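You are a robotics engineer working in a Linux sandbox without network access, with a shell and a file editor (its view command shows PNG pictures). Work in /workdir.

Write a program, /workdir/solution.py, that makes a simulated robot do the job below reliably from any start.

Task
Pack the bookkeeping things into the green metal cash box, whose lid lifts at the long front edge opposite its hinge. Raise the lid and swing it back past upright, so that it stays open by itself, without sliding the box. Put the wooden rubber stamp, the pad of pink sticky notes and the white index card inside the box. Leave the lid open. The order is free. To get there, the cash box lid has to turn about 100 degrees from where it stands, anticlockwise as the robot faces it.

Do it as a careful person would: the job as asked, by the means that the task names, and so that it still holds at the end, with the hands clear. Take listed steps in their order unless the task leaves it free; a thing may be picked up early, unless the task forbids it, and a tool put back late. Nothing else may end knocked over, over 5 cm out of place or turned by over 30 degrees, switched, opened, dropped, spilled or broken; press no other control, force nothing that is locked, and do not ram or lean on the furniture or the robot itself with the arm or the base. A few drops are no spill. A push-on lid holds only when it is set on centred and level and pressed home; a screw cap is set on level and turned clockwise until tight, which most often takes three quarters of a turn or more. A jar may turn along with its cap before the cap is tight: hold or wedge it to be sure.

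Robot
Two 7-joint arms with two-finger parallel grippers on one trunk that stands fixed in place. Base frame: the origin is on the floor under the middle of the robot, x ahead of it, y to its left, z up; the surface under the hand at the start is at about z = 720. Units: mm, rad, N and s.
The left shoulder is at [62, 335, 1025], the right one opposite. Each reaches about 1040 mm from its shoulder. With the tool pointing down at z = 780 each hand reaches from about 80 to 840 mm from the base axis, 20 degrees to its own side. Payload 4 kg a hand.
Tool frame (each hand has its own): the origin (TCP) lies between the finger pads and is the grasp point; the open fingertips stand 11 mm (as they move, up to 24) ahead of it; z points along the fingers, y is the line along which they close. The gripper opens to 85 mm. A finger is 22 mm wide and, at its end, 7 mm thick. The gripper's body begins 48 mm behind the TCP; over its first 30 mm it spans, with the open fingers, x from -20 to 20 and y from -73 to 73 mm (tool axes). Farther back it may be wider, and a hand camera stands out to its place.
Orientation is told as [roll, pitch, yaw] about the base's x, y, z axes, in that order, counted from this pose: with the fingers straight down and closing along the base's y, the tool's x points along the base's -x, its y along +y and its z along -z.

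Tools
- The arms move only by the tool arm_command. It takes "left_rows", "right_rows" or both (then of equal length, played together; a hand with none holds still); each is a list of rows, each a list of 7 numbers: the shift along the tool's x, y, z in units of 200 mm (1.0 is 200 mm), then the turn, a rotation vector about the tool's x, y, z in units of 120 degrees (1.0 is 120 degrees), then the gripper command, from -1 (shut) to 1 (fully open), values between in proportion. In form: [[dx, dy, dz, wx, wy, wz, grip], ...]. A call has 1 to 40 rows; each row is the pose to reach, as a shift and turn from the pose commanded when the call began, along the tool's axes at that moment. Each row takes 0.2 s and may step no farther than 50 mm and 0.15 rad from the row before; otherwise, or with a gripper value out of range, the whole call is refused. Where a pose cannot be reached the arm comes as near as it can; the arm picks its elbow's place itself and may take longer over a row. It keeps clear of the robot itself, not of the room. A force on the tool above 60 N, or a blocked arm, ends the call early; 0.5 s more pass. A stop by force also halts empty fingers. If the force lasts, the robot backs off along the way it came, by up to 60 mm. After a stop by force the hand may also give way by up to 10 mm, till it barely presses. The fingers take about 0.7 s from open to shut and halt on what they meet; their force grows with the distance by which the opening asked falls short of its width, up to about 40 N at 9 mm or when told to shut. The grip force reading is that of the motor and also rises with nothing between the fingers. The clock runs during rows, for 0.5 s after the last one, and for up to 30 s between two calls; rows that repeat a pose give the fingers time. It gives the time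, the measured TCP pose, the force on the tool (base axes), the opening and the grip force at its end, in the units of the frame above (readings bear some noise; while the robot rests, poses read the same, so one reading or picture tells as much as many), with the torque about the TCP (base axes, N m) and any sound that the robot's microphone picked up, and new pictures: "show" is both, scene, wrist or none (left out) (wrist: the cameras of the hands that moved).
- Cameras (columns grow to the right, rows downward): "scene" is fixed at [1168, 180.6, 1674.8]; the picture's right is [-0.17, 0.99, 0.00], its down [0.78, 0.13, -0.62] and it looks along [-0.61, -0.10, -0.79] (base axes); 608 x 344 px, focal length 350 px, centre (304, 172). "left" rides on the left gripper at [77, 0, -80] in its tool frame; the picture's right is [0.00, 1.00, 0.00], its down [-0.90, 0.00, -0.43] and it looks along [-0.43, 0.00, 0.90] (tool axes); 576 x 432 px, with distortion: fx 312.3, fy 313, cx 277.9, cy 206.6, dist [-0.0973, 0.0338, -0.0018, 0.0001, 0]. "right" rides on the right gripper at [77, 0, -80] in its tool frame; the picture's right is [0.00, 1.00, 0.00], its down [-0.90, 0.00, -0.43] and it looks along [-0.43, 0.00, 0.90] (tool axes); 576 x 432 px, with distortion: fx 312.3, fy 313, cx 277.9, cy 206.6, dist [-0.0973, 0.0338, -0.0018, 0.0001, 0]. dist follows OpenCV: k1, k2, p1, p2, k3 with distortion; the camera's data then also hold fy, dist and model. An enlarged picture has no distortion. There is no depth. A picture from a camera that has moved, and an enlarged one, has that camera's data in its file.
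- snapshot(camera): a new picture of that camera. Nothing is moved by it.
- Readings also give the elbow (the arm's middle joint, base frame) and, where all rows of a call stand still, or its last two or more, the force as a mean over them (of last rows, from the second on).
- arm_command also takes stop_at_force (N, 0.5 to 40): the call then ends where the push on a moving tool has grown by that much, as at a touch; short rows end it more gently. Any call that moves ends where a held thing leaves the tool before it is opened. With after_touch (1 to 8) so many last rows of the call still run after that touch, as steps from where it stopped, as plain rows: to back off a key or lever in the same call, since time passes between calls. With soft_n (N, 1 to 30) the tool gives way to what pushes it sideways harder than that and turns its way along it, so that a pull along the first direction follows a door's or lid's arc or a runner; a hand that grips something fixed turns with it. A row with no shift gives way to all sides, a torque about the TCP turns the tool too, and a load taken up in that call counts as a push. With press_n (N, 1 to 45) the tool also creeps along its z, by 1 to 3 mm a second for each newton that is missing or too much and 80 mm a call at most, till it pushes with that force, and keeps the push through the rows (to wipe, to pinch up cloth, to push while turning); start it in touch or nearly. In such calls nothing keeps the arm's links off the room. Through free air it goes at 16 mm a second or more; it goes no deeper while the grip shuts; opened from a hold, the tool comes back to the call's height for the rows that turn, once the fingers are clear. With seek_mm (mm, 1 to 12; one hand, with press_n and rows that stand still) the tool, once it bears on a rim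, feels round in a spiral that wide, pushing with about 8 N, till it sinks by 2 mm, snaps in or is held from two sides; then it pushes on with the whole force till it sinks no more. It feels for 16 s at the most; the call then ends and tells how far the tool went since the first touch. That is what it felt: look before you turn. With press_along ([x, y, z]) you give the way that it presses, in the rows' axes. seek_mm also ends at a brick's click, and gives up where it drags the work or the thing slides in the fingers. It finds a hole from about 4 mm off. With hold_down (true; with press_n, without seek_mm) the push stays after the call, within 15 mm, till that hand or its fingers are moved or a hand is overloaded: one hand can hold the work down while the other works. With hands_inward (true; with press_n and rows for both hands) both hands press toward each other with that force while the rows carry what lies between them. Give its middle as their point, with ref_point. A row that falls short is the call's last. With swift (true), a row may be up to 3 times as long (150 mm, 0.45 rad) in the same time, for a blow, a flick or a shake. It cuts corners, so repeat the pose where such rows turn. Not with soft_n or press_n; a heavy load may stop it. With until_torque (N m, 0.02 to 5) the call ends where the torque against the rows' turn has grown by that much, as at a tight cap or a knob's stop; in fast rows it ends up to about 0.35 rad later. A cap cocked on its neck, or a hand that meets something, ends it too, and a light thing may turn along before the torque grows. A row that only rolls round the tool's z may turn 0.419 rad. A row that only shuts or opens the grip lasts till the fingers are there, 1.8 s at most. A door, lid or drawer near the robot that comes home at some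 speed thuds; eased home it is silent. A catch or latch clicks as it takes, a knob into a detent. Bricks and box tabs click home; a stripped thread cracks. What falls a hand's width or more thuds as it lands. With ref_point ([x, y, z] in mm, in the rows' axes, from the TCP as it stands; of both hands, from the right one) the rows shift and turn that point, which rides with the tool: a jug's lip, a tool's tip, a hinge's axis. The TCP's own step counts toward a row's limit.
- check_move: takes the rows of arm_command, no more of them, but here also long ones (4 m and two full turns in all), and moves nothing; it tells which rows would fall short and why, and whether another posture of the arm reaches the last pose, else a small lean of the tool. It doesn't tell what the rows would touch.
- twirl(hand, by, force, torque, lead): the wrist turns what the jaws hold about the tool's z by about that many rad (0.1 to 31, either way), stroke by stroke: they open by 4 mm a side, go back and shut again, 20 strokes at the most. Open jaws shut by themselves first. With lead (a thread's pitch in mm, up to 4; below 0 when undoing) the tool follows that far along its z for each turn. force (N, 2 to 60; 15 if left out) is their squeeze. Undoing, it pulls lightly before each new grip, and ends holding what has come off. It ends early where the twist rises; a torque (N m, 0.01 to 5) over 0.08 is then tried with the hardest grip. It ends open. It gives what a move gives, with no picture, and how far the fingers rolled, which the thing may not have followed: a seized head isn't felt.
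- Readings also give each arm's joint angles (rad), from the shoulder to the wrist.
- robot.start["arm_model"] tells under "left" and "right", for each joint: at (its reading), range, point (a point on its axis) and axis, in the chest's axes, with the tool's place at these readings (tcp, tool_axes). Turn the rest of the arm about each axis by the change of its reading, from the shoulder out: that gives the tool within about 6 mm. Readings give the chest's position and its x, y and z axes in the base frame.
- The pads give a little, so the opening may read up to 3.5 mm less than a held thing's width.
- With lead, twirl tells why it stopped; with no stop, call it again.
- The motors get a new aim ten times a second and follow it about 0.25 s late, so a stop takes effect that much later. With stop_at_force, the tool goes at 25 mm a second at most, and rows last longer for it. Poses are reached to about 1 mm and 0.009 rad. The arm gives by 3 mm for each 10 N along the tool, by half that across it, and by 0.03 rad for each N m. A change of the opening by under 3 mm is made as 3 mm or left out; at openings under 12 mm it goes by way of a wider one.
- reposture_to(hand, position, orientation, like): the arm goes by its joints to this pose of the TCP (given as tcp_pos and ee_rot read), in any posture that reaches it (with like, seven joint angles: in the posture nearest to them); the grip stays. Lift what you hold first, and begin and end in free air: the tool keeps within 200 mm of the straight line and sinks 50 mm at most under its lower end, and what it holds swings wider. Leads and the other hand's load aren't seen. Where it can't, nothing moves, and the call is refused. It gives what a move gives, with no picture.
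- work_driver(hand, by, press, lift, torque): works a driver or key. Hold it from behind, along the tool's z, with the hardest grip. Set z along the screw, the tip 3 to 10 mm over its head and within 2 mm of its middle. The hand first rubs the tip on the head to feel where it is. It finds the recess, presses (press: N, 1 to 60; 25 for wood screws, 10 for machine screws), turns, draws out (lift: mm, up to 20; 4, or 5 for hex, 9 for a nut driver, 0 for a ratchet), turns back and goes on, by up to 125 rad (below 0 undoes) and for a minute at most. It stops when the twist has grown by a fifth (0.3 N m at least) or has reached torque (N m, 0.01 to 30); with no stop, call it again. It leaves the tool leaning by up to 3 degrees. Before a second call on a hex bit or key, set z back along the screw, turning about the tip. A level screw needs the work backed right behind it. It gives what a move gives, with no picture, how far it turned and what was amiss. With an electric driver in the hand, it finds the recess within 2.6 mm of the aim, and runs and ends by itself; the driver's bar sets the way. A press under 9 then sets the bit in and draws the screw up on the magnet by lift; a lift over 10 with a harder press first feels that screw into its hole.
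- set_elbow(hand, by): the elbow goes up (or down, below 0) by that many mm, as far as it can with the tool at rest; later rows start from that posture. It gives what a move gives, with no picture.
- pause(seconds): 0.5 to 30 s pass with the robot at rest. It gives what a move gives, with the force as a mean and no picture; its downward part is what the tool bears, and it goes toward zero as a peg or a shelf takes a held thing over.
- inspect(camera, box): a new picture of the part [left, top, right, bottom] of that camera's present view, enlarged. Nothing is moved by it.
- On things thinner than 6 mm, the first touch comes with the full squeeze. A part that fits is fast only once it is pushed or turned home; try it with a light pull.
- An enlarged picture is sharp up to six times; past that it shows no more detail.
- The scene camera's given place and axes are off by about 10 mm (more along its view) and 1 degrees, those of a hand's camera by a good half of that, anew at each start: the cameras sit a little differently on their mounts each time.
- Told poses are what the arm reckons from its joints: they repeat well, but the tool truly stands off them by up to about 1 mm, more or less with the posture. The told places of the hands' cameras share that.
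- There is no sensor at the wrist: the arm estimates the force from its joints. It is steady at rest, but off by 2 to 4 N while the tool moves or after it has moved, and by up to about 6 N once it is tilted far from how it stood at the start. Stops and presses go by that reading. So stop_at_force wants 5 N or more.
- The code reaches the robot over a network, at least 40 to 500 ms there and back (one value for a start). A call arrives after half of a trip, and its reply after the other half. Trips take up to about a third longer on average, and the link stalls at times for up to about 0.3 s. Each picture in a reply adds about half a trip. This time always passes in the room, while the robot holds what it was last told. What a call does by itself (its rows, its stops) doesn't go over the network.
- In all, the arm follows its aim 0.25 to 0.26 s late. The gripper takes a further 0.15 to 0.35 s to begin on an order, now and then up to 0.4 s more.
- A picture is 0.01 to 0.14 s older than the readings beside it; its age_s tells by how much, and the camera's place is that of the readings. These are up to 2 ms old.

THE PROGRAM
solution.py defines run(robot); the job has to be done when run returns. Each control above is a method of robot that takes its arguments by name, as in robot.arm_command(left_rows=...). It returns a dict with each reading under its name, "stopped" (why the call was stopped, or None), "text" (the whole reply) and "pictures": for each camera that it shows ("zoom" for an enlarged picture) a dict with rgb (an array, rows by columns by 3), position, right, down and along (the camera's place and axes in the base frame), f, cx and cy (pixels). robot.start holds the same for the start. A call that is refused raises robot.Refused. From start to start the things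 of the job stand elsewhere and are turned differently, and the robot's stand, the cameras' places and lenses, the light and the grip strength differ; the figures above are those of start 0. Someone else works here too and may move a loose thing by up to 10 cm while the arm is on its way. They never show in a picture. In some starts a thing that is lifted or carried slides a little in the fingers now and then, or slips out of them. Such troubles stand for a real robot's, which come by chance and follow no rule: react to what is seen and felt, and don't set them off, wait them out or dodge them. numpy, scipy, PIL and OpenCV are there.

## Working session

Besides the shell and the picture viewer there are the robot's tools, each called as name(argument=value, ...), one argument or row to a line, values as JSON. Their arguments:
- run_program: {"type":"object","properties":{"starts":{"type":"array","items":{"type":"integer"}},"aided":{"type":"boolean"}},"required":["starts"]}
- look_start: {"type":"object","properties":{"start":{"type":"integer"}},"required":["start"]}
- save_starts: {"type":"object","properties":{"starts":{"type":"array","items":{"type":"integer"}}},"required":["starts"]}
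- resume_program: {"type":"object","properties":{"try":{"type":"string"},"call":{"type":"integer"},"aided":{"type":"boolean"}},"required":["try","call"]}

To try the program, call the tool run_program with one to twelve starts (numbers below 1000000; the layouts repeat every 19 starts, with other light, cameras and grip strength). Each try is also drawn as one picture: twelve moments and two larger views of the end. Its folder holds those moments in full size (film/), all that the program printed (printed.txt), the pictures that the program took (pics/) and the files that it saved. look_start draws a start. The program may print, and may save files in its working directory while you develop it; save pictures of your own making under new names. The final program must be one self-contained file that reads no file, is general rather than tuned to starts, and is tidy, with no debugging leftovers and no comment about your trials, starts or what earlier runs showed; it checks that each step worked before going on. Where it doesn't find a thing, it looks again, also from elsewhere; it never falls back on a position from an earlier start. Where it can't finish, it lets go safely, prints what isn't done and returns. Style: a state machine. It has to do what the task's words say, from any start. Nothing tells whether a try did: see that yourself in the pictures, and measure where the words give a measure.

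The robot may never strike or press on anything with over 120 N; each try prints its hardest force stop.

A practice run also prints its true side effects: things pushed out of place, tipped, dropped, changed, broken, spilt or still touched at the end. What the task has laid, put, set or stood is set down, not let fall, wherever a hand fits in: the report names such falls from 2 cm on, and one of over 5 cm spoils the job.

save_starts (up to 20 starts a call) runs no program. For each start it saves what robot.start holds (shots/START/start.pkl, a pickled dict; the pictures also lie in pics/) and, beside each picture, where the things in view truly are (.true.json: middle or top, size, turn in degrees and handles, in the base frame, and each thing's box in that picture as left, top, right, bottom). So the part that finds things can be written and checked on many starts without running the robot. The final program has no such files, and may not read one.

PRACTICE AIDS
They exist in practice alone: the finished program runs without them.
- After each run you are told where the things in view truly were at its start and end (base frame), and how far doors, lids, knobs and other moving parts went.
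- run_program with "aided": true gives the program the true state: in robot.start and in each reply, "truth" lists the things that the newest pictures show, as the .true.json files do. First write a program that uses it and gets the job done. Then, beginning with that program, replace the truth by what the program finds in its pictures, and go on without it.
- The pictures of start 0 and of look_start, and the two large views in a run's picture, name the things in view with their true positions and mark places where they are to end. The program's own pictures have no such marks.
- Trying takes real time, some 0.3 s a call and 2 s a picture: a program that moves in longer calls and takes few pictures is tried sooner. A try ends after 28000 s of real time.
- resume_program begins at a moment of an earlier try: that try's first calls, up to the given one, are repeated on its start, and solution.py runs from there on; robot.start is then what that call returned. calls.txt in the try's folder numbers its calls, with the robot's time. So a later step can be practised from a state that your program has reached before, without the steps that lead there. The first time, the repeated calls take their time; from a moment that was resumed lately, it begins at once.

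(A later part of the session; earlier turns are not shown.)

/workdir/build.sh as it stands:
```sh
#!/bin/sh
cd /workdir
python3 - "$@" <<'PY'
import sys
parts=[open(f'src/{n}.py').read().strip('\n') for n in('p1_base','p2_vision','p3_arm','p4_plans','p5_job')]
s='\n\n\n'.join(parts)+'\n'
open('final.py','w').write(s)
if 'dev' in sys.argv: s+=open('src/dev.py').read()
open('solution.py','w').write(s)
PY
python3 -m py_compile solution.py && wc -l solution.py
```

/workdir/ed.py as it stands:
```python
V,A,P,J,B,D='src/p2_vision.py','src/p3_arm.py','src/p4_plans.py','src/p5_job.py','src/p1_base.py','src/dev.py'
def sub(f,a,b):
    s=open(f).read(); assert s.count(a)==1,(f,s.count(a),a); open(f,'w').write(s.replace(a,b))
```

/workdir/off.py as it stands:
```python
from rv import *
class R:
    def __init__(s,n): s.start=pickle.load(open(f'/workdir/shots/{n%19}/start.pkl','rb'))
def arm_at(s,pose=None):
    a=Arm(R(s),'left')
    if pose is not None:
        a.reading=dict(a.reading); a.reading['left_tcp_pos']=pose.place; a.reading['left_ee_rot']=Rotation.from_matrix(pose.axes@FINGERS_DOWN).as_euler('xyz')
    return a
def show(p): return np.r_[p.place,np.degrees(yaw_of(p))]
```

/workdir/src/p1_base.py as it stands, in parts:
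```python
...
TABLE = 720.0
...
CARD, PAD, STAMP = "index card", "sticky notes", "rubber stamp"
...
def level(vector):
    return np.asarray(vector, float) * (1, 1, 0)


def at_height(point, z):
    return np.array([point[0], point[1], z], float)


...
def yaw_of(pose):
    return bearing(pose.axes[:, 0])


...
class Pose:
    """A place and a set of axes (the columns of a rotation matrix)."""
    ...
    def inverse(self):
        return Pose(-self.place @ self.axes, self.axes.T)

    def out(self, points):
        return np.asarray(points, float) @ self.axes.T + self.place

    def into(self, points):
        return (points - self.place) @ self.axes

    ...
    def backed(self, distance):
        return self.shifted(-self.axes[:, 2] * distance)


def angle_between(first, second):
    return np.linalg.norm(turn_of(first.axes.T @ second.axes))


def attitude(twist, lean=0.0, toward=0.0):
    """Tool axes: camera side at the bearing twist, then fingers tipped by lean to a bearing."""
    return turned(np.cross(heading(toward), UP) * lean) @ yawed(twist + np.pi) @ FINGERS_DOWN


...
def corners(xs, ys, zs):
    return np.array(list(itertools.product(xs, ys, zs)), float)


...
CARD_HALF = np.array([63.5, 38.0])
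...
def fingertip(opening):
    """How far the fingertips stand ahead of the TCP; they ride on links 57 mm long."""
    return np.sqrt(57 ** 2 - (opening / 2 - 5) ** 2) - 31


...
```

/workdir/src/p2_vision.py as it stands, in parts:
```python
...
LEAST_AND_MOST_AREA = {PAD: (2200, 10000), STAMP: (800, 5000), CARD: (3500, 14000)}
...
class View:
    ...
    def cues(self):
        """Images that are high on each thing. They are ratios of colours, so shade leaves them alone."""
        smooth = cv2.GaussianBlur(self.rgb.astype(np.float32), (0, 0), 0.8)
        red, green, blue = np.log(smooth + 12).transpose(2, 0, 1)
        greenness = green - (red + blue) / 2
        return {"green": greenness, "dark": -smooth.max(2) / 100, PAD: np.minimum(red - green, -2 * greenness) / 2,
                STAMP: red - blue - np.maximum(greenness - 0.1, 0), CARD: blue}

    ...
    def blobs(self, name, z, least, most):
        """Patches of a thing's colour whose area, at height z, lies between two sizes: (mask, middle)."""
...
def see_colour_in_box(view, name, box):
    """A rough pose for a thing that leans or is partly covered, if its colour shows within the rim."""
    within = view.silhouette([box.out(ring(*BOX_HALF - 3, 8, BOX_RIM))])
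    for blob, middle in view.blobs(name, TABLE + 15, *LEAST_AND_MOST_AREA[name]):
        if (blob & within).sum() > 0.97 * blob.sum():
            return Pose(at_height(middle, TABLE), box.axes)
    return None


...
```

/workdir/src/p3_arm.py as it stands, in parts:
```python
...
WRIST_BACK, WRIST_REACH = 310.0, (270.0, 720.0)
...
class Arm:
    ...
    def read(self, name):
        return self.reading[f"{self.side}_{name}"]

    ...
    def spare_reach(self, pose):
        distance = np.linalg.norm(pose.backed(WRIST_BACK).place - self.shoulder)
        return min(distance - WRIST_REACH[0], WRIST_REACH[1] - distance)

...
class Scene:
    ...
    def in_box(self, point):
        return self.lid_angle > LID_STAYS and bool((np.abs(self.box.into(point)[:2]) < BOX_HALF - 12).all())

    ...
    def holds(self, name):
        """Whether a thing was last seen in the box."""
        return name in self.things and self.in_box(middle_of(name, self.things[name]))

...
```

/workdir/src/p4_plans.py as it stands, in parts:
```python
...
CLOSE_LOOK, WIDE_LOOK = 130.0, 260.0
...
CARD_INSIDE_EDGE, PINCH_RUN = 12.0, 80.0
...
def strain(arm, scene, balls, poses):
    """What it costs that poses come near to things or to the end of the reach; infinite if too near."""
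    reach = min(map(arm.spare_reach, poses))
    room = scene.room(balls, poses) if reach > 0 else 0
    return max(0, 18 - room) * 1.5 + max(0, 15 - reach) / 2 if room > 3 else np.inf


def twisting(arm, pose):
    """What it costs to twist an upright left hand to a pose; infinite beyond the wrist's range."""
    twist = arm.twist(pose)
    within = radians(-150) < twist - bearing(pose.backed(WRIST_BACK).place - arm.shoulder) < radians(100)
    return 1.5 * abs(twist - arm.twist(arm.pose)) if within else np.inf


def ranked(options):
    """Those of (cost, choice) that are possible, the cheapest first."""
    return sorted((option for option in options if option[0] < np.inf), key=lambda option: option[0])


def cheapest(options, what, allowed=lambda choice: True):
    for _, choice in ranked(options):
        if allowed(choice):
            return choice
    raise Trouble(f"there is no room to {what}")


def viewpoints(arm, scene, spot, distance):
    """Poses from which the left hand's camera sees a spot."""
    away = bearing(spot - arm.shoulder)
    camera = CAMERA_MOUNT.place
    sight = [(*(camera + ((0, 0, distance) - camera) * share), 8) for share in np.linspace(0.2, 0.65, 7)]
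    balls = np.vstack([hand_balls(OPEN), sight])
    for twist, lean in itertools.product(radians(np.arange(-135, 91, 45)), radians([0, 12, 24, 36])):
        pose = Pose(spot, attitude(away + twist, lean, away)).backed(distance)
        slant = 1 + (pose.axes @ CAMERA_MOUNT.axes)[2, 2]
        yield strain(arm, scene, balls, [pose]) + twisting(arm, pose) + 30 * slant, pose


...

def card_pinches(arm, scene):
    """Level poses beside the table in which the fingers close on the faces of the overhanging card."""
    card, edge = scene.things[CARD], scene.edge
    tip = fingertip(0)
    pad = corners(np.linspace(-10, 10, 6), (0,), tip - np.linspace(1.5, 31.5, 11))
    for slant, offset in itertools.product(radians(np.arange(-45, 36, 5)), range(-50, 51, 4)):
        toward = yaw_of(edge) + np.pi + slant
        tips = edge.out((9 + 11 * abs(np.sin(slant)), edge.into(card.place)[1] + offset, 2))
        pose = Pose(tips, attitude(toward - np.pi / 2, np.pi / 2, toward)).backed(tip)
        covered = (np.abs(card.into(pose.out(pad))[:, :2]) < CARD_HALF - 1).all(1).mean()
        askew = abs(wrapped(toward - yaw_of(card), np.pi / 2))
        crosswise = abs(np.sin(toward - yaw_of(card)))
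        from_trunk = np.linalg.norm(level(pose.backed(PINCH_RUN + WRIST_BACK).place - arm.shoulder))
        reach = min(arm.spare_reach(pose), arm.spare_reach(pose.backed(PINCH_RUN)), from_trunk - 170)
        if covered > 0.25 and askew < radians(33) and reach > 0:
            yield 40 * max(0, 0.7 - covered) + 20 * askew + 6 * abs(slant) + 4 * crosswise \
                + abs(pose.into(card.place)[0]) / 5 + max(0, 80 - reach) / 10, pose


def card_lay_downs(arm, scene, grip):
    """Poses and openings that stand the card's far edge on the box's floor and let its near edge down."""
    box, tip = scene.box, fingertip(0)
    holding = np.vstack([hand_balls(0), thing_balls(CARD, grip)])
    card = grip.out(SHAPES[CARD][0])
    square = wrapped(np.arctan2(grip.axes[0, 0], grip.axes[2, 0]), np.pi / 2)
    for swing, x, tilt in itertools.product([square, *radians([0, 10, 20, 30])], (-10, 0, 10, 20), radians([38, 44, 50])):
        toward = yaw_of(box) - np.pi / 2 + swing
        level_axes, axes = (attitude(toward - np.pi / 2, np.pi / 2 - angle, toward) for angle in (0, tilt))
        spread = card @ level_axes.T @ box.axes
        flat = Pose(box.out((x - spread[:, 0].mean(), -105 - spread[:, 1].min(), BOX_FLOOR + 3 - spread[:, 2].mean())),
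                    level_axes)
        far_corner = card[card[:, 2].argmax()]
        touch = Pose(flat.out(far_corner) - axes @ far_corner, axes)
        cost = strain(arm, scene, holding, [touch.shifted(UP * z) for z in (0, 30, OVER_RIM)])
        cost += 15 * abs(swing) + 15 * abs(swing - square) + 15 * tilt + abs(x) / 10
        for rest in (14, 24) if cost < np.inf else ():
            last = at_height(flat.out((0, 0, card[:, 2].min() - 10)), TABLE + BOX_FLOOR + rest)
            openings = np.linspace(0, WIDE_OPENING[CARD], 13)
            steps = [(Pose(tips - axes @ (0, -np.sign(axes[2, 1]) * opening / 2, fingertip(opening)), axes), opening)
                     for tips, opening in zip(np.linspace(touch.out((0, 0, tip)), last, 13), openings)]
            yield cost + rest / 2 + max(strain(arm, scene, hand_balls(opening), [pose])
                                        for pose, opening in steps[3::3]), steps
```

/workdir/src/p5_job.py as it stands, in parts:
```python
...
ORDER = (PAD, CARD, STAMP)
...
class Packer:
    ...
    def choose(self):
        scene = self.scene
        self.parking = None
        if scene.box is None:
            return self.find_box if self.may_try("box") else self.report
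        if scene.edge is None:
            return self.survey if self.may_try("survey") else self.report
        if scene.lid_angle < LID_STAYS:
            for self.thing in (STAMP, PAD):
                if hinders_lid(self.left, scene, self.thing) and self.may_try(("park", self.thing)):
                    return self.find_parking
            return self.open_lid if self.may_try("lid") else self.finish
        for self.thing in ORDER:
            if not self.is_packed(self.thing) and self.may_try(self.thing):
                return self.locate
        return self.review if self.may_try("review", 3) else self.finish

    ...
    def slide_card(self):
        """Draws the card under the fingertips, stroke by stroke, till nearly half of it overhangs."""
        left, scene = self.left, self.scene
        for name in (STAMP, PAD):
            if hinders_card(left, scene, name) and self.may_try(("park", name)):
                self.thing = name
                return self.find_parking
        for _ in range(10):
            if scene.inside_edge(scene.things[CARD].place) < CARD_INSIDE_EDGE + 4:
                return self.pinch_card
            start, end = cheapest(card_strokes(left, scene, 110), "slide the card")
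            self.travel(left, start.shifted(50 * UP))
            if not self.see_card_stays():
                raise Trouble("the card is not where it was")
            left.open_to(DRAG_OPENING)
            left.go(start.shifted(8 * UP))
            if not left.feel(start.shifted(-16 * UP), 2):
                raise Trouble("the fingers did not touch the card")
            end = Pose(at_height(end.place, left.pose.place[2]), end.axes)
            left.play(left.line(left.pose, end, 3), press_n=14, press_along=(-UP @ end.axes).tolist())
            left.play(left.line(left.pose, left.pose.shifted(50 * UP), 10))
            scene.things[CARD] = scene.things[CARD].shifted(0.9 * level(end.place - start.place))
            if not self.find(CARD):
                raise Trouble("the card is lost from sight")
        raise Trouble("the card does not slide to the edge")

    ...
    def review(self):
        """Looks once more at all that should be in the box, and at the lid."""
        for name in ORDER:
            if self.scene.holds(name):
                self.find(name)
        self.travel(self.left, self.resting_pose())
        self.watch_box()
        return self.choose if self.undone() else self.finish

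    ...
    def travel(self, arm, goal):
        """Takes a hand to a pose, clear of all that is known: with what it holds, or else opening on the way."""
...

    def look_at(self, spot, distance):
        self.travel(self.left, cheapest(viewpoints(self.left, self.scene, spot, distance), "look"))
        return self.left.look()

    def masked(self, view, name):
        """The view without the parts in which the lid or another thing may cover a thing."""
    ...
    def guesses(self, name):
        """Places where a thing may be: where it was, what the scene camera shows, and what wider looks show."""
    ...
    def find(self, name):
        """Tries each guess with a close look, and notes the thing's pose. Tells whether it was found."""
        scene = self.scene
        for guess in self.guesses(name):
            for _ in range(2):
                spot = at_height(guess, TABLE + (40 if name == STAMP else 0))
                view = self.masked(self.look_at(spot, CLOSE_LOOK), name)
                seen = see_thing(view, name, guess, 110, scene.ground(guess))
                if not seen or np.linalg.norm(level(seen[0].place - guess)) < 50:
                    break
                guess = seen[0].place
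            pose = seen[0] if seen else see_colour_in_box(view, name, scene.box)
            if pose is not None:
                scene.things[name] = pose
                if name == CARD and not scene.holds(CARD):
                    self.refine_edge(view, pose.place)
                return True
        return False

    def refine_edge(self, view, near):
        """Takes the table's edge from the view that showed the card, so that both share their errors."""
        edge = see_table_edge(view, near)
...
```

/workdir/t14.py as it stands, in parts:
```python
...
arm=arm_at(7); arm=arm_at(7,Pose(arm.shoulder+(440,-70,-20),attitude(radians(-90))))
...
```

```bash
cd /workdir; python3 - <<'E'
from ed import *
sub(V,'STAMP: red - blue - np.maximum(greenness - 0.1, 0), CARD: blue}','STAMP: red - blue, CARD: blue}')
s=open(P).read()
i=s.index('def card_pinches'); j=s.index('def card_lay_downs')
s=s[:i]+'''def pinches_at(arm, scene, slant):
    """Level poses, at a slant to the table's edge, in which the fingers close on the overhanging card's faces."""
    card, edge, tip = scene.things[CARD], scene.edge, fingertip(0)
    face = corners(np.linspace(-10, 10, 6), (0,), tip - np.linspace(1.5, 31.5, 11))
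    toward = yaw_of(edge) + np.pi + slant
    for offset in range(-50, 51, 4):
        tips = edge.out((9 + 11 * abs(np.sin(slant)), edge.into(card.place)[1] + offset, 2))
        pose = Pose(tips, attitude(toward - np.pi / 2, np.pi / 2, toward)).backed(tip)
        covered = (np.abs(card.into(pose.out(face))[:, :2]) < CARD_HALF - 1).all(1).mean()
        from_trunk = np.linalg.norm(level(pose.backed(PINCH_RUN + WRIST_BACK).place - arm.shoulder))
        reach = min(arm.spare_reach(pose), arm.spare_reach(pose.backed(PINCH_RUN)), from_trunk - 170)
        if covered > 0.25 and reach > 0:
            yield 40 * max(0, 0.7 - covered) + abs(pose.into(card.place)[0]) / 5 + max(0, 80 - reach) / 10, pose


def card_pinches(arm, scene):
    """The best pinch at each slant, at a cost that includes laying the card down."""
    for slant in radians(np.arange(-45, 36, 5)):
        for cost, pose in ranked(pinches_at(arm, scene, slant))[:1]:
            for later, _ in ranked(card_lay_downs(arm, scene, pose.inverse() * scene.things[CARD]))[:1]:
                yield cost + later / 2 + 6 * abs(slant), pose


'''+s[j:]
open(P,'w').write(s)

sub(V,'''    for blob, middle in view.blobs(name, TABLE + 15, *LEAST_AND_MOST_AREA[name]):
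''','''    least, most = LEAST_AND_MOST_AREA[name]
    for blob, middle in view.blobs(name, TABLE + 15, least / 2, most):
''')
sub(J,'''        for name in ORDER:
            if self.scene.holds(name):
                self.find(name)
''','''        scene = self.scene
        view = self.look_at(scene.box.place, WIDE_LOOK)
        for name in ORDER:
            if scene.holds(name) and see_colour_in_box(view, name, scene.box) is None:
                self.find(name)
''')
sub(P,'''def viewpoints(arm, scene, spot, distance):
    """Poses from which the left hand's camera sees a spot."""
''','''def viewpoints(arm, scene, spot, distance, fruitless):
    """Poses from which the left hand's camera sees a spot, best turned away from those that showed nothing."""
''')
sub(P,'''        yield strain(arm, scene, balls, [pose]) + twisting(arm, pose) + 30 * slant, pose
''','''        repeats = sum(angle_between(pose, other) < 1 for other in fruitless)
        yield strain(arm, scene, balls, [pose]) + twisting(arm, pose) + 30 * slant + 15 * repeats, pose
''')
sub(J,'''    def look_at(self, spot, distance):
        self.travel(self.left, cheapest(viewpoints(self.left, self.scene, spot, distance), "look"))
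''','''    def look_at(self, spot, distance, fruitless=()):
        self.travel(self.left, cheapest(viewpoints(self.left, self.scene, spot, distance, fruitless), "look"))
''')
sub(J,'''        scene = self.scene
        for guess in self.guesses(name):
            for _ in range(2):
                spot = at_height(guess, TABLE + (40 if name == STAMP else 0))
                view = self.masked(self.look_at(spot, CLOSE_LOOK), name)
''','''        scene, fruitless = self.scene, []
        for guess in self.guesses(name):
            for _ in range(2):
                spot = at_height(guess, TABLE + (40 if name == STAMP else 0))
                view = self.masked(self.look_at(spot, CLOSE_LOOK, fruitless), name)
''')
sub(J,'''            pose = seen[0] if seen else see_colour_in_box(view, name, scene.box)
            if pose is not None:
''','''            pose = seen[0] if seen else see_colour_in_box(view, name, scene.box)
            if pose is None and scene.in_box(guess):
                pose = see_colour_in_box(self.look_at(scene.box.place, WIDE_LOOK), name, scene.box)
            if pose is not None:
''')
sub(J,'''                return True
        return False

    def refine''','''                return True
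            fruitless.append(view.tool)
        return False

    def refine''')
E
sed -i 's/for bx,ey in \[.*\]:/for bx,ey in [((520,-187),300),((484,-223),300),((590,-188),350)]:/' t14.py; python3 t14.py; python3 lg.py 017 8 0 9999 s | grep -v "check stop" | cut -c1-170 | sed -n '/STATE pinch_card/,$p' | head -70
```

```text
box (520, -187) pad 3 [20. 20.  4.] lean 0 0.0
   0 pinch 23 0 lay 45 swing 0 tilt 50 card [ -0. -41.] -90 2.4 stamp 14 [-50.  70.] -90
   15 pinch 24 15 lay 45 swing 0 tilt 50 card [ -0. -41.] -90 2.2 stamp 14 [-50.  70.] -90
   30 pinch 31 15 lay 59 swing -15 tilt 50 card [ -0. -41.] -90 1.8 stamp 14 [-50.  70.] -90
   45 pinch 32 -10 lay 60 swing 10 tilt 50 card [-10. -44.] -25 1.4 stamp 14 [-50.  70.] -90
   60 pinch 30 -30 lay 40 swing 0 tilt 38 card [ -0. -67.] 0 1.4 stamp 14 [-50.  70.] -90
   75 pinch 26 -15 lay 32 swing 0 tilt 38 card [ -0. -67.] 0 1.4 stamp 14 [-50.  70.] -90
   90 pinch 32 0 lay 43 swing 0 tilt 38 card [ -0. -67.] 0 1.4 stamp 14 [-50.  70.] -90
   105 pinch 33 10 lay 49 swing 0 tilt 38 card [ -0. -62.] 5 1.5 stamp 14 [-50.  70.] -90
   120 pinch 34 -25 lay 62 swing 20 tilt 50 card [ -0. -34.] 75 1.6 stamp 14 [-50.  70.] -90
   135 pinch 31 -15 lay 58 swing 20 tilt 50 card [  0. -36.] 80 2.0 stamp 14 [-50.  70.] -90
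   150 pinch 28 -25 lay 50 swing 5 tilt 50 card [ -0. -41.] -90 2.2 stamp 14 [-50.  70.] -90
   165 pinch 24 -15 lay 45 swing 0 tilt 50 card [ -0. -41.] -90 2.6 stamp 14 [-50.  70.] -90
box (484, -223) pad 3 [20. 20.  4.] lean 0 0.0
   0 pinch 23 0 lay 45 swing 0 tilt 50 card [  0. -42.] -90 2.4 stamp 14 [-50.  70.] 90
   15 pinch 26 10 lay 50 swing -5 tilt 50 card [ -0. -41.] -90 2.0 stamp 14 [-50.  70.] 90
   30 pinch 33 -25 lay 57 swing 10 tilt 50 card [-10. -44.] -25 1.4 stamp 14 [-50.  70.] 90
   45 pinch 32 -10 lay 60 swing 10 tilt 50 card [-10. -44.] -25 1.2 stamp 14 [-50.  70.] 90
   60 pinch 30 -30 lay 40 swing 0 tilt 38 card [ -0. -67.] 0 1.1 stamp 14 [-50.  70.] 90
   75 pinch 26 -15 lay 32 swing 0 tilt 38 card [ -0. -67.] 0 1.0 stamp 14 [-50.  70.] 90
   90 pinch 32 0 lay 43 swing 0 tilt 38 card [ -0. -67.] 0 1.2 stamp 14 [-50.  70.] 90
   105 pinch 33 10 lay 49 swing 0 tilt 38 card [ -0. -62.] 5 1.4 stamp 14 [-50.  70.] 90
   120 pinch 32 -30 lay 58 swing 20 tilt 50 card [ -0. -36.] 80 1.9 stamp 14 [-50.  70.] 90
   135 pinch 31 -15 lay 58 swing 20 tilt 50 card [  0. -36.] 80 2.3 stamp 14 [-50.  70.] 90
   150 pinch 26 -30 lay 45 swing 0 tilt 50 card [  0. -42.] -90 2.2 stamp 14 [-50.  70.] 90
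   165 pinch 24 -15 lay 45 swing 0 tilt 50 card [ -0. -41.] -90 2.2 stamp 14 [-50.  70.] 90
box (590, -188) pad 15 [20. 30.  4.] lean 0 0.5
   0 pinch 23 0 lay 45 swing 0 tilt 50 card [  0. -42.] -90 2.2 stamp 14 [-50.  70.] -90
   15 pinch 24 15 lay 45 swing 0 tilt 50 card [ -0. -41.] -90 1.9 stamp 14 [-50.  70.] -90
   30 pinch 29 25 lay 50 swing -5 tilt 50 card [  0. -42.] -90 1.7 stamp 14 [-50.  70.] -90
   45 pinch 32 -10 lay 60 swing 10 tilt 50 card [-10. -44.] -25 1.6 stamp 14 [-50.  70.] -90
   60 pinch 31 5 lay 60 swing 10 tilt 50 card [-10. -44.] -25 1.4 stamp 14 [-50.  70.] -90
   75 pinch 26 -15 lay 32 swing 0 tilt 38 card [  0. -67.] 0 1.2 stamp 14 [-50.  70.] -90
   90 pinch 31 0 lay 42 swing 0 tilt 38 card [  0. -67.] 0 1.3 stamp 14 [-50.  70.] -90
   105 pinch 33 10 lay 49 swing 0 tilt 38 card [ -0. -62.] 5 1.3 stamp 14 [-50.  70.] -90
   120 pinch 32 30 lay 42 swing 0 tilt 38 card [  0. -67.] 0 1.5 stamp 14 [-50.  70.] -90
   135 pinch 31 -15 lay 58 swing 20 tilt 50 card [  0. -36.] 80 1.7 stamp 14 [-50.  70.] -90
   150 pinch 30 -15 lay 56 swing 10 tilt 50 card [ -0. -38.] 85 2.2 stamp 14 [-50.  70.] -90
   165 pinch 24 -15 lay 45 swing 0 tilt 50 card [ -0. -41.] -90 2.5 stamp 14 [-50.  70.] -90
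STATE pinch_card card 
 #93 arm_ l n=21 stop_at [648.9,409.2,722.1] F [-1.5,3.2,-2.8] w 29.6 0.1
STATE lay_card card 
 #98 arm_ l n=21 [456.7,71.6,807.1] F [0.3,0.2,-2] w 0.0 27.6 stopped in row 15 (left hand): the held thing left the tool
TROUBLE lay_card the left arm stopped: stopped in row 15 (left hand): the held thing left the tool
STATE recover card 
 #104 snap right  T:card [555,124,721],-136,0
 track_box (0.23,[521.4,-182.8,720,45.3],-0.0)
 track_box (0.77,[522.5,-181.8,720,45.2],105.0)
STATE check card 
 #107 snap left 
 see_card [(1,[556.4,124.2,720,44 ],1.0)]
 #110 snap left 
 see_card [(1,[556.2,124.3,720,44 ],1.0)]
 see_table_edge [485.3 195.2 720 135 ]
STATE locate card 
 #111 snap left 
 see_card [(1,[556.2,124.3,720,44 ],1.0)]
 see_table_edge [485.3 195.3 720 135 ]
STATE slide_card card 
 #114 snap left 
 see_card [(1,[556.4,124.5,720,44.1],1.0)]
 #118 arm_ l n=13 stop_at [575,108.8,747.3] F [0.3,0.5,0.4] w 15.6 0.1 stopped in row 9 (left hand): the force on the tool changed by as much as was asked; the commanded 
 #123 snap left  T:card [496,184,721],-135,0
 see_card [(1,[496.7,183.9,720,44.6],1.0)]
 see_table_edge [484.7 195.9 720 134.9]
 #126 snap left 
 see_card [(1,[496.9,184,720,44.7],1.0)]
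 #129 arm_ l n=12 stop_at [517,168.5,747.3] F [0.7,1.5,0.8] w 16.0 0.1 stopped in row 8 (left hand): the force on the tool changed by as much as was asked; the commanded 
 #134 snap left  T:card [494,186,721],-135,0
 see_card [(1,[494.6,186.2,720,44.7],1.0)]
 see_table_edge [484.6 196.3 720 134.9]
STATE pinch_card card 
 #148 arm_ l n=21 stop_at [470.1,230.3,722.7] F [-1.3,2.2,-2.5] w 30.0 0.0
STATE lay_card card 
 #154 snap right  T:card [392,-80,772],-135,61
 track_box (0.23,[521.5,-182.7,720,45.4],-0.0)
 track_box (0.74,[522.6,-181.8,720,45.3],105.0)
 #157 snap right  T:card [575,-243,818],-133,37
 track_held_card [3.9 -3.2 0 2.2]
 #159 arm_ l n=14 stop_at [553.3,-204.6,784.2] F [-0.8,2,-1.6] w 2.3 27.9
STATE check card 
 #168 snap left  T:card [568,-239,725],-138,0
 see_card [(0.98,[569,-239.1,724,42.3],1.0),(0.69,[539.1,-266.5,724,42.6],1.0),(0.68,[548.9,-216.8,724,42.2],1.0)]
STATE locate stamp 
 #172 snap left 
 see_solid stamp [(0.93,[658.3,146.1,720,60 ],1.0)]
STATE grasp stamp 
 #175 snap left 
 see_solid stamp [(0.97,[659.5,145.6,720,59.4],1.0)]
 #178 snap left 
 see_solid stamp [(0.96,[659.1,145.5,720,59.7],1.0)]
 #181 arm_ l n=8 stop_at [658.8,145.5,788] F [1,1,-0.2] w 60.1 0.1
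STATE set_down stamp 
 #186 snap right  T:stamp [407,-72,771],-136,3
 track_box (0.15,[519.9,-184.5,720,44.2],-0.0)
 track_box (0.53,[522.2,-181.8,720,45.4],105.0)
 #189 arm_ l n=12 stop_at [449.4,-130,804.2] F [0.1,1.4,-1] w 30.4 34.1
 #190 arm_ l n=12 stop_at [449.9,-130.6,793.6] F [-0.3,1.3,0.9] w 30.4 33.6 stopped in row 10 (left hand): the force on the tool changed by as much as was asked; the comm
STATE check stamp 
 #195 snap left  T:stamp [448,-130,763],-136,0
 see_solid stamp [(0.71,[449.2,-129.7,724,40.1],1.0)]
STATE review stamp 
 #199 snap left 
 see_solid pad [(0.98,[500.7,-180.1,724,44.9],1.0)]
 #202 snap left 
 see_card [(0.97,[569,-239.2,724,42.2],1.0),(0.68,[539,-266.4,724,42.4],1.0),(0.65,[548.8,-216.8,724,42.1],1.0)]
 #205 snap left 
 see_solid stamp [(0.71,[449.3,-129.5,724,-139.8],1.0)]
 #209 snap right 
```

```bash
cd /workdir; python3 - <<'E'
from ed import *
sub(J,'CARD_INSIDE_EDGE + 4','CARD_INSIDE_EDGE + 5')
E
./build.sh dev
```

```text
1609 solution.py
```

run_program(
  starts=[7,9,11,12,13,14],
  aided=true,
)

```text
start 7: the program ran to its end; ended at 278 s after 188 calls; force stops 0; side effects: none; picture: runs/018_start7/film.png
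truly, at the start (base frame, mm): cash box lid middle [483.0, -224.0, 796.0], turned to -0.0 degrees (shut 0.0, open 105.0); rubber stamp middle [705.0, 115.0, 759.0], turned 29.0 degrees; sticky notes middle [468.0, 82.0, 725.0], turned -115.0 degrees; index card middle [610.0, 253.0, 721.0], turned -110.0 degrees; cash box middle [484.0, -223.0, 746.0], turned -45.0 degrees
truly, at the end (base frame, mm): cash box lid middle [576.0, -131.0, 854.0], turned to 105.0 degrees (shut 0.0, open 105.0); rubber stamp middle [397.0, -207.0, 763.0], turned 136.0 degrees; cash box top [484.0, -223.0, 724.0], turned -45.0 degrees; sticky notes middle [483.0, -192.0, 729.0], turned 135.0 degrees; index card middle [505.0, -249.0, 733.0], turned -51.0 degrees; cash box middle [484.0, -223.0, 746.0], turned -45.0 degrees
truly, parts that move: cash box lid turns from 0 (shut) to 105 (open) degrees: -0 at the start, -0 to 105 on the way, 105 at the end
set_down: the left arm stopped: stopped in row 16 (left hand): the held thing left the tool; the commanded pose is now the measured one
set_down: the left arm stopped: stopped in row 5 (left hand): the held thing left the tool; the commanded pose is now the measured one
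slide_card: the card is not where it was
The lid is open and all three things are in the box.

start 9: the program ran to its end; ended at 305 s after 153 calls; force stops 0; side effects: none; picture: runs/018_start9/film.png
truly, at the start (base frame, mm): cash box lid middle [518.0, -189.0, 796.0], turned to -0.0 degrees (shut 0.0, open 105.0); rubber stamp middle [647.0, 61.0, 759.0], turned 34.0 degrees; sticky notes middle [348.0, 1.0, 725.0], turned -117.0 degrees; index card middle [728.0, 334.0, 721.0], turned -111.0 degrees; cash box middle [520.0, -187.0, 746.0], turned -45.0 degrees
truly, at the end (base frame, mm): cash box lid middle [612.0, -96.0, 854.0], turned to 105.0 degrees (shut 0.0, open 105.0); rubber stamp middle [434.0, -173.0, 763.0], turned -45.0 degrees; cash box top [520.0, -187.0, 724.0], turned -45.0 degrees; sticky notes middle [517.0, -159.0, 729.0], turned -135.0 degrees; index card middle [569.0, -236.0, 725.0], turned -139.0 degrees; cash box middle [520.0, -187.0, 746.0], turned -45.0 degrees
truly, parts that move: cash box lid turns from 0 (shut) to 105 (open) degrees: -0 at the start, -0 to 105 on the way, 105 at the end
The lid is open and all three things are in the box.

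start 11: the program ran to its end; ended at 338 s after 187 calls; force stops 0; side effects: none; picture: runs/018_start11/film.png
truly, at the start (base frame, mm): cash box lid middle [518.0, -189.0, 796.0], turned to -0.0 degrees (shut 0.0, open 105.0); rubber stamp middle [564.0, -46.0, 759.0], turned 78.0 degrees; sticky notes middle [414.0, 23.0, 725.0], turned 106.0 degrees; index card middle [647.0, 228.0, 721.0], turned -153.0 degrees
truly, at the end (base frame, mm): cash box lid middle [612.0, -95.0, 854.0], turned to 105.0 degrees (shut 0.0, open 105.0); rubber stamp middle [436.0, -172.0, 763.0], turned 135.0 degrees; cash box top [520.0, -187.0, 724.0], turned -45.0 degrees; sticky notes middle [520.0, -159.0, 729.0], turned 45.0 degrees; index card middle [563.0, -235.0, 725.0], turned -135.0 degrees; cash box middle [520.0, -187.0, 746.0], turned -45.0 degrees
truly, parts that move: cash box lid turns from 0 (shut) to 105 (open) degrees: -0 at the start, -0 to 105 on the way, 105 at the end
The lid is open and all three things are in the box.

start 12: the program ran to its end; ended at 554 s after 312 calls; force stops 0; side effects: none; picture: runs/018_start12/film.png
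truly, at the start (base frame, mm): cash box lid middle [483.0, -224.0, 796.0], turned to -0.0 degrees (shut 0.0, open 105.0); rubber stamp middle [575.0, -5.0, 759.0], turned 18.0 degrees; sticky notes middle [453.0, 34.0, 725.0], turned 91.0 degrees; index card middle [718.0, 226.0, 721.0], turned 97.0 degrees; cash box middle [484.0, -223.0, 746.0], turned -45.0 degrees
truly, at the end (base frame, mm): cash box lid middle [576.0, -131.0, 854.0], turned to 105.0 degrees (shut 0.0, open 105.0); rubber stamp middle [580.0, -6.0, 759.0], turned 16.0 degrees; cash box top [484.0, -223.0, 724.0], turned -45.0 degrees; sticky notes middle [484.0, -194.0, 729.0], turned 135.0 degrees; index card middle [504.0, -247.0, 733.0], turned 122.0 degrees; cash box middle [484.0, -223.0, 746.0], turned -45.0 degrees
truly, parts that move: cash box lid turns from 0 (shut) to 105 (open) degrees: -0 at the start, -0 to 105 on the way, 105 at the end
set_down: there is no free way for the left hand
set_down: there is no free way for the left hand
set_down: there is no free way for the left hand
set_down: there is no free way for the left hand
set_down: there is no free way for the left hand
set_down: there is no free way for the left hand
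set_down: there is no free way for the left hand
set_down: there is no free way for the left hand
set_down: there is no free way for the left hand
review: there is no free way for the left hand
review: there is no free way for the left hand
review: there is no free way for the left hand
Not done: the rubber stamp was not seen in the box

start 13: the program ran to its end; ended at 318 s after 199 calls; force stops 0; side effects: none; picture: runs/018_start13/film.png
truly, at the start (base frame, mm): cash box lid middle [518.0, -189.0, 796.0], turned to -0.0 degrees (shut 0.0, open 105.0); rubber stamp middle [597.0, 167.0, 759.0], turned 125.0 degrees; sticky notes middle [535.0, 82.0, 725.0], turned -60.0 degrees; index card middle [725.0, 401.0, 721.0], turned 47.0 degrees; cash box middle [520.0, -187.0, 746.0], turned -45.0 degrees
truly, at the end (base frame, mm): cash box lid middle [612.0, -95.0, 854.0], turned to 105.0 degrees (shut 0.0, open 105.0); rubber stamp middle [434.0, -172.0, 763.0], turned -45.0 degrees; cash box top [520.0, -187.0, 724.0], turned -45.0 degrees; sticky notes middle [518.0, -159.0, 729.0], turned -45.0 degrees; index card middle [562.0, -235.0, 725.0], turned 47.0 degrees; cash box middle [520.0, -187.0, 746.0], turned -45.0 degrees
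truly, parts that move: cash box lid turns from 0 (shut) to 105 (open) degrees: -0 at the start, -0 to 105 on the way, 105 at the end
grasp: there is no free way for the left hand
grasp: there is no free way for the left hand
grasp: there is no free way for the left hand
grasp: there is no free way for the left hand
grasp: there is no free way for the left hand
The lid is open and all three things are in the box.

start 14: the program ran to its end; ended at 274 s after 175 calls; force stops 0; side effects: none; picture: runs/018_start14/film.png
truly, at the start (base frame, mm): cash box lid middle [483.0, -224.0, 796.0], turned to -0.0 degrees (shut 0.0, open 105.0); rubber stamp middle [557.0, 201.0, 759.0], turned -130.0 degrees; sticky notes middle [578.0, -4.0, 725.0], turned -18.0 degrees; index card middle [726.0, 355.0, 721.0], turned -172.0 degrees; cash box middle [484.0, -223.0, 746.0], turned -45.0 degrees
truly, at the end (base frame, mm): cash box lid middle [576.0, -131.0, 854.0], turned to 105.0 degrees (shut 0.0, open 105.0); rubber stamp middle [401.0, -209.0, 763.0], turned -45.0 degrees; cash box top [484.0, -223.0, 724.0], turned -45.0 degrees; sticky notes middle [488.0, -195.0, 729.0], turned 134.0 degrees; index card middle [519.0, -263.0, 730.0], turned -151.0 degrees; cash box middle [484.0, -223.0, 746.0], turned -45.0 degrees
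truly, parts that move: cash box lid turns from 0 (shut) to 105 (open) degrees: -0 at the start, -0 to 105 on the way, 105 at the end
The lid is open and all three things are in the box.
```

```bash
cd /workdir; python3 lg.py 018 12 0 9999 qv | sed -n '/STATE locate stamp/,$p' | cut -c1-230 | head -50; echo ======; python3 lg.py 018 13 0 9999 qv | grep -B14 -m2 TROUBLE | cut -c1-260
```

```text
STATE locate stamp | box [484.2 -222.7 720 44.7] 105.0 edge [617.8 329.4 720 134.9] {rubber: [573.7,-6.9,720,16.1],sticky: [484.2,-194.7,724,44.4],index : [503.1,-248.7,724,123.6]}
 #117 arm_ l n=18 [509.9,35.3,866] F [0.1,0.9,-2.2] w 85.0 0.1 q [0.53,0.51,-0.06,2.13,-0.11,-0.12,0.13]
 #118 snap left 
 see_solid stamp [(0.97,[576.2,-4.9,720,19 ],1.0)]
STATE grasp stamp | box [484.2 -222.7 720 44.7] 105.0 edge [617.8 329.4 720 134.9] {sticky: [484.2,-194.7,724,44.4],index : [503.1,-248.7,724,123.6],rubber: [576.2,-4.9,720,19 ]}
 #120 arm_ l n=19 [583.8,13.2,875.4] F [0.4,-0.7,0.4] w 85.0 0.0 q [0.62,0.87,0.39,1.14,-0.53,1.23,-1.34]
 #121 snap left 
 see_solid stamp [(0.96,[575.5,-3.3,720,17.6],1.0)]
 #123 arm_ l n=2 [579.6,6.8,831.1] F [1.3,-0.8,0.3] w 85.0 0.0 q [0.62,0.92,0.36,1.19,-0.56,1.14,-1.32]
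 #124 snap left 
 see_solid stamp [(0.95,[576.1,-3,720,17.9],1.0)]
 #125 arm_ l n=3 [579.6,7.1,831.8] F [1.3,-0.6,0.5] w 59.8 0.1 q [0.62,0.92,0.36,1.19,-0.55,1.14,-1.32]
 #126 arm_ l n=1 [579.1,3.6,817.5] F [1.8,0.2,0.9] w 59.8 0.1 q [0.62,0.94,0.36,1.18,-0.56,1.12,-1.31]
 #127 arm_ l n=8 stop_at [576.4,-1.7,787.4] F [1.2,0.2,1.5] w 59.8 0.1 q [0.63,0.97,0.34,1.22,-0.58,1.05,-1.3]
 #128 arm_ l n=3 [576.9,-2,787.7] F [1.1,0.2,1.9] w 31.1 27.4 q [0.63,0.97,0.34,1.22,-0.58,1.05,-1.3]
 #129 arm_ l n=3 [576.6,-1.6,803.5] F [1.1,-0.5,-0.7] w 31.1 26.8 q [0.63,0.95,0.35,1.21,-0.57,1.08,-1.31]
STATE set_down stamp | box [484.2 -222.7 720 44.7] 105.0 edge [617.8 329.4 720 134.9] {sticky: [484.2,-194.7,724,44.4],index : [503.1,-248.7,724,123.6],rubber: [576.1,-3,720,17.9]}
 #130 check stop left hand would fall short: row 16,17,18,19,20,21,22 (row 16: joint 7 at its end (1 is at the shoulder); short by 3.0 mm and 0.855 rad; another posture of the arm reaches the last pose)
 #131 check stop left hand would fall short: row 17,18,19,20,21,22,23 (row 17: joint 7 at its end (1 is at the shoulder); short by 4.0 mm and 0.785 rad; another posture of the arm reaches the last pose)
 #132 check stop left hand would fall short: row 16,17,18,19,20,21,22 (row 16: joint 6,7 at its end (1 is at the shoulder); short by 4.0 mm and 0.785 rad; another posture of the arm reaches the last pose)
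 #133 check stop left hand would fall short: row 17,18,19,20,21,22,23,24 (row 17: joint 7 at its end (1 is at the shoulder); short by 3.0 mm and 0.925 rad; another posture of the arm reaches the last pose)
 #134 check stop left hand would fall short: row 16,17,18,19,20,21,22,23 (row 16: joint 6,7 at its end (1 is at the shoulder); short by 3.0 mm and 0.908 rad; another posture of the arm reaches the last pose)
 #135 check stop left hand would fall short: row 17,18,19,20,21,22,23,24 (row 17: joint 6,7 at its end (1 is at the shoulder); short by 3.0 mm and 0.855 rad; another posture of the arm reaches the last pose)
 #136 check stop left hand would fall short: row 17,18,19,20,21,22,23,24 (row 17: joint 7 at its end (1 is at the shoulder); short by 3.0 mm and 0.908 rad; another posture of the arm reaches the last pose)
 #137 check stop left hand would fall short: row 16,17,18,19,20,21,22,23 (row 16: joint 6,7 at its end (1 is at the shoulder); short by 3.0 mm and 0.89 rad; another posture of the arm reaches the last pose)
 #138 check stop left hand would fall short: row 18,19,20,21,22,23,24,25 (row 18: joint 6,7 at its end (1 is at the shoulder); short by 2.0 mm and 0.855 rad; another posture of the arm reaches the last pose)
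 #139 check stop left hand would fall short: row 17,18,19,20,21,22,23,24 (row 17: joint 6,7 at its end (1 is at the shoulder); short by 3.0 mm and 0.838 rad; another posture of the arm reaches the last pose)
 #140 check stop left hand would fall short: row 18,19,20,21,22,23,24,25 (row 18: joint 6,7 at its end (1 is at the shoulder); short by 3.0 mm and 0.785 rad; another posture of the arm reaches the last pose)
 #141 check stop left hand would fall short: row 18,19,20,21,22,23,24,25,26 (row 18: joint 6,7 at its end (1 is at the shoulder); short by 5.0 mm and 0.908 rad; another posture of the arm reaches the last pose)
 #142 check stop left hand would fall short: row 17,18,19,20,21,22,23,24,25 (row 17: joint 6,7 at its end (1 is at the shoulder); short by 5.0 mm and 0.908 rad; another posture of the arm reaches the last pose)
 #143 check stop left hand would fall short: row 18,19,20,21,22,23,24,25,26 (row 18: joint 6,7 at its end (1 is at the shoulder); short by 4.0 mm and 0.977 rad; another posture of the arm reaches the last pose)
 #144 check stop left hand would fall short: row 17,18,19,20,21,22,23,24,25 (row 17: joint 6,7 at its end (1 is at the shoulder); short by 4.0 mm and 0.96 rad; another posture of the arm reaches the last pose)
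TROUBLE set_down there is no free way for the left hand
STATE recover stamp | box [484.2 -222.7 720 44.7] 105.0 edge [617.8 329.4 720 134.9] {sticky: [484.2,-194.7,724,44.4],index : [503.1,-248.7,724,123.6],rubber: [576.1,-3,720,17.9]}
 #145 paus l n=0 [576.8,-1.2,803.5] F [1.1,-0.6,-0.8] w 31.1 26.9 q [0.63,0.95,0.35,1.21,-0.57,1.08,-1.31]
 #146 arm_ l n=3 [576.7,-1.2,833.9] F [1.5,-1.1,-1.8] w 31.1 26.6 q [0.64,0.91,0.36,1.18,-0.55,1.13,-1.34]
 #147 snap right  T:stamp [575,-5,805],18,0
 track_box (0.16,[482.8,-222.2,720,43.7],-0.0)
 track_box (0.42,[484.4,-219.9,720,44.6],104.5)
STATE set_down stamp | box [484.2 -222.7 720 44.7] 104.5 edge [617.8 329.4 720 134.9] {sticky: [484.2,-194.7,724,44.4],index : [503.1,-248.7,724,123.6],rubber: [576.1,-3,720,17.9]}
 #148 check stop left hand would fall short: row 16,17,18,19,20,21,22 (row 16: joint 7 at its end (1 is at the shoulder); short by 2.0 mm and 0.82 rad; another posture of the arm reaches the last pose)
 #149 check stop left hand would fall short: row 16,17,18,19,20,21,22,23 (row 16: joint 6,7 at its end (1 is at the shoulder); short by 4.0 mm and 0.89 rad; another posture of the arm reaches the last pose)
 #150 check stop left hand would fall short: row 16,17,18,19,20,21,22 (row 16: joint 7 at its end (1 is at the shoulder); short by 3.0 mm and 0.768 rad; another posture of the arm reaches the last pose)
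 #151 check stop left hand would fall short: row 15,16,17,18,19,20,21,22 (row 15: joint 6,7 at its end (1 is at the shoulder); short by 4.0 mm and 0.925 rad; another posture of the arm reaches the last pose)
 #152 check stop left hand would fall short: row 16,17,18,19,20,21,22,23 (row 16: joint 6,7 at its end (1 is at the shoulder); short by 3.0 mm and 0.873 rad; another posture of the arm reaches the last pose)
 #153 check stop left hand would fall short: row 16,17,18,19,20,21,22,23 (row 16: joint 6,7 at its end (1 is at the shoulder); short by 3.0 mm and 0.908 rad; another posture of the arm reaches the last pose)
 #154 check stop left hand would fall short: row 17,18,19,20,21,22,23,24 (row 17: joint 6,7 at its end (1 is at the shoulder); short by 2.0 mm and 0.803 rad; another posture of the arm reaches the last pose)
 #155 check stop left hand would fall short: row 16,17,18,19,20,21,22,23 (row 16: joint 7 at its end (1 is at the shoulder); short by 3.0 mm and 0.855 rad; another posture of the arm reaches the last pose)
 #156 check stop left hand would fall short: row 16,17,18,19,20,21,22,23,24 (row 16: joint 6,7 at its end (1 is at the shoulder); short by 3.0 mm and 0.96 rad; another posture of the arm reaches the last pose)
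 #157 check stop left hand would fall short: row 17,18,19,20,21,22,23,24,25 (row 17: joint 6,7 at its end (1 is at the shoulder); short by 4.0 mm and 0.89 rad; another posture of the arm reaches the last pose)
======
 #22 arm_ r n=4 [434.5,-275.6,799.3] F [0,-2.5,2.9] w 70.4 0.0 q [-1.59,1.84,-1.14,2.23,0.87,0.28,2.74]
 #23 arm_ r n=4 [454.1,-255.4,800.7] F [-1.4,-0.4,3.6] w 70.4 0.0 q [-1.48,1.8,-1.12,2.24,0.89,0.16,2.7]
 #24 arm_ r n=40 [616,-86.5,938.8] F [-1.5,-1.2,-1] w 62.8 0.1 q [0.09,0.87,-0.76,1.06,0.56,1.35,1.63]
 #25 arm_ r n=4 [622.5,-81,935.3] F [0.3,-1.2,0.7] w 80.0 0.1 q [0.1,0.9,-0.75,1.02,0.56,1.36,1.63]
 #26 arm_ r n=2 [620.2,-82.4,987.6] F [-2.2,0.8,-0.2] w 80.0 0.0 q [0.12,0.85,-0.76,0.92,0.54,1.48,1.66]
 #28 arm_ r n=17 [471.7,-463.4,970.1] F [-1.1,-1.1,2.7] w 84.8 0.0 q [-1.35,1.15,-1.05,1.42,-0.18,1.41,1.94]
 #29 snap right  T:lid [612,-95,854],105,None
 track_box (0.29,[521,-186.4,720,44.8],-0.0)
 track_box (0.82,[523.8,-183.6,720,45.7],105.0)
STATE locate pad | box [518.3 -186.4 720 45.3] 105.0 edge [549.1 262.7 720 135 ] {sticky: [534.4,81.8,720,30.2],rubber: [595.5,164.8,720,124.4]}
 #31 arm_ l n=10 [487.2,105.7,838.6] F [-0.2,1.6,1] w 85.2 0.1 q [0.49,0.5,0.02,2.12,-0.22,0.11,0.22]
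 #32 snap left 
 see_solid pad [(0.97,[535.4,81.5,720,30.2],1.0)]
STATE grasp pad | box [518.3 -186.4 720 45.3] 105.0 edge [549.1 262.7 720 135 ] {rubber: [595.5,164.8,720,124.4],sticky: [535.4,81.5,720,30.2]}
TROUBLE grasp there is no free way for the left hand
STATE recover pad | box [518.3 -186.4 720 45.3] 105.0 edge [549.1 262.7 720 135 ] {rubber: [595.5,164.8,720,124.4],sticky: [535.4,81.5,720,30.2]}
 #33 paus l n=0 [487.7,106.1,838.6] F [0.1,1.1,-0.3] w 85.2 0.0 q [0.48,0.5,0.02,2.12,-0.21,0.1,0.23]
 #34 arm_ l n=3 [487.7,106.2,838.5] F [0,1.2,-0.3] w 85.2 0.1 q [0.48,0.5,0.02,2.12,-0.21,0.1,0.23]
 #35 arm_ l n=5 [488,106.3,929.4] F [-0.4,-0.3,-0.2] w 85.2 0.1 q [0.62,0.3,0.19,2.02,-0.19,0.41,0.2]
 #36 snap right 
 track_box (0.27,[521.3,-186.1,720,44.5],-0.0)
 track_box (0.81,[523.8,-183.7,720,45.7],105.0)
STATE locate pad | box [518.3 -186.4 720 45.3] 105.0 edge [549.1 262.7 720 135 ] {rubber: [595.5,164.8,720,124.4],sticky: [535.4,81.5,720,30.2]}
 #38 arm_ l n=4 [487.5,106.3,837.7] F [0.2,0.4,0.4] w 85.2 0.1 q [0.51,0.5,0.05,2.13,-0.26,0.1,0.27]
 #39 arm_ l n=1 [489.4,106.6,839] F [0.1,0,0.4] w 85.2 0.1 q [0.51,0.5,0.05,2.12,-0.26,0.11,0.27]
 #40 snap left 
 see_solid pad [(0.97,[535.4,81.6,720,30.1],1.0)]
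STATE grasp pad | box [518.3 -186.4 720 45.3] 105.0 edge [549.1 262.7 720 135 ] {rubber: [595.5,164.8,720,124.4],sticky: [535.4,81.6,720,30.1]}
TROUBLE grasp there is no free way for the left handTraceback (most recent call last):
  File "/workdir/lg.py", line 20, in <module>
    if a<=n<=b: print(l[:240])
                ~~~~~^^^^^^^^^
BrokenPipeError: [Errno 32] Broken pipe
Traceback (most recent call last):
  File "/workdir/lg.py", line 20, in <module>
    if a<=n<=b: print(l[:240])
                ~~~~~^^^^^^^^^
BrokenPipeError: [Errno 32] Broken pipe
```

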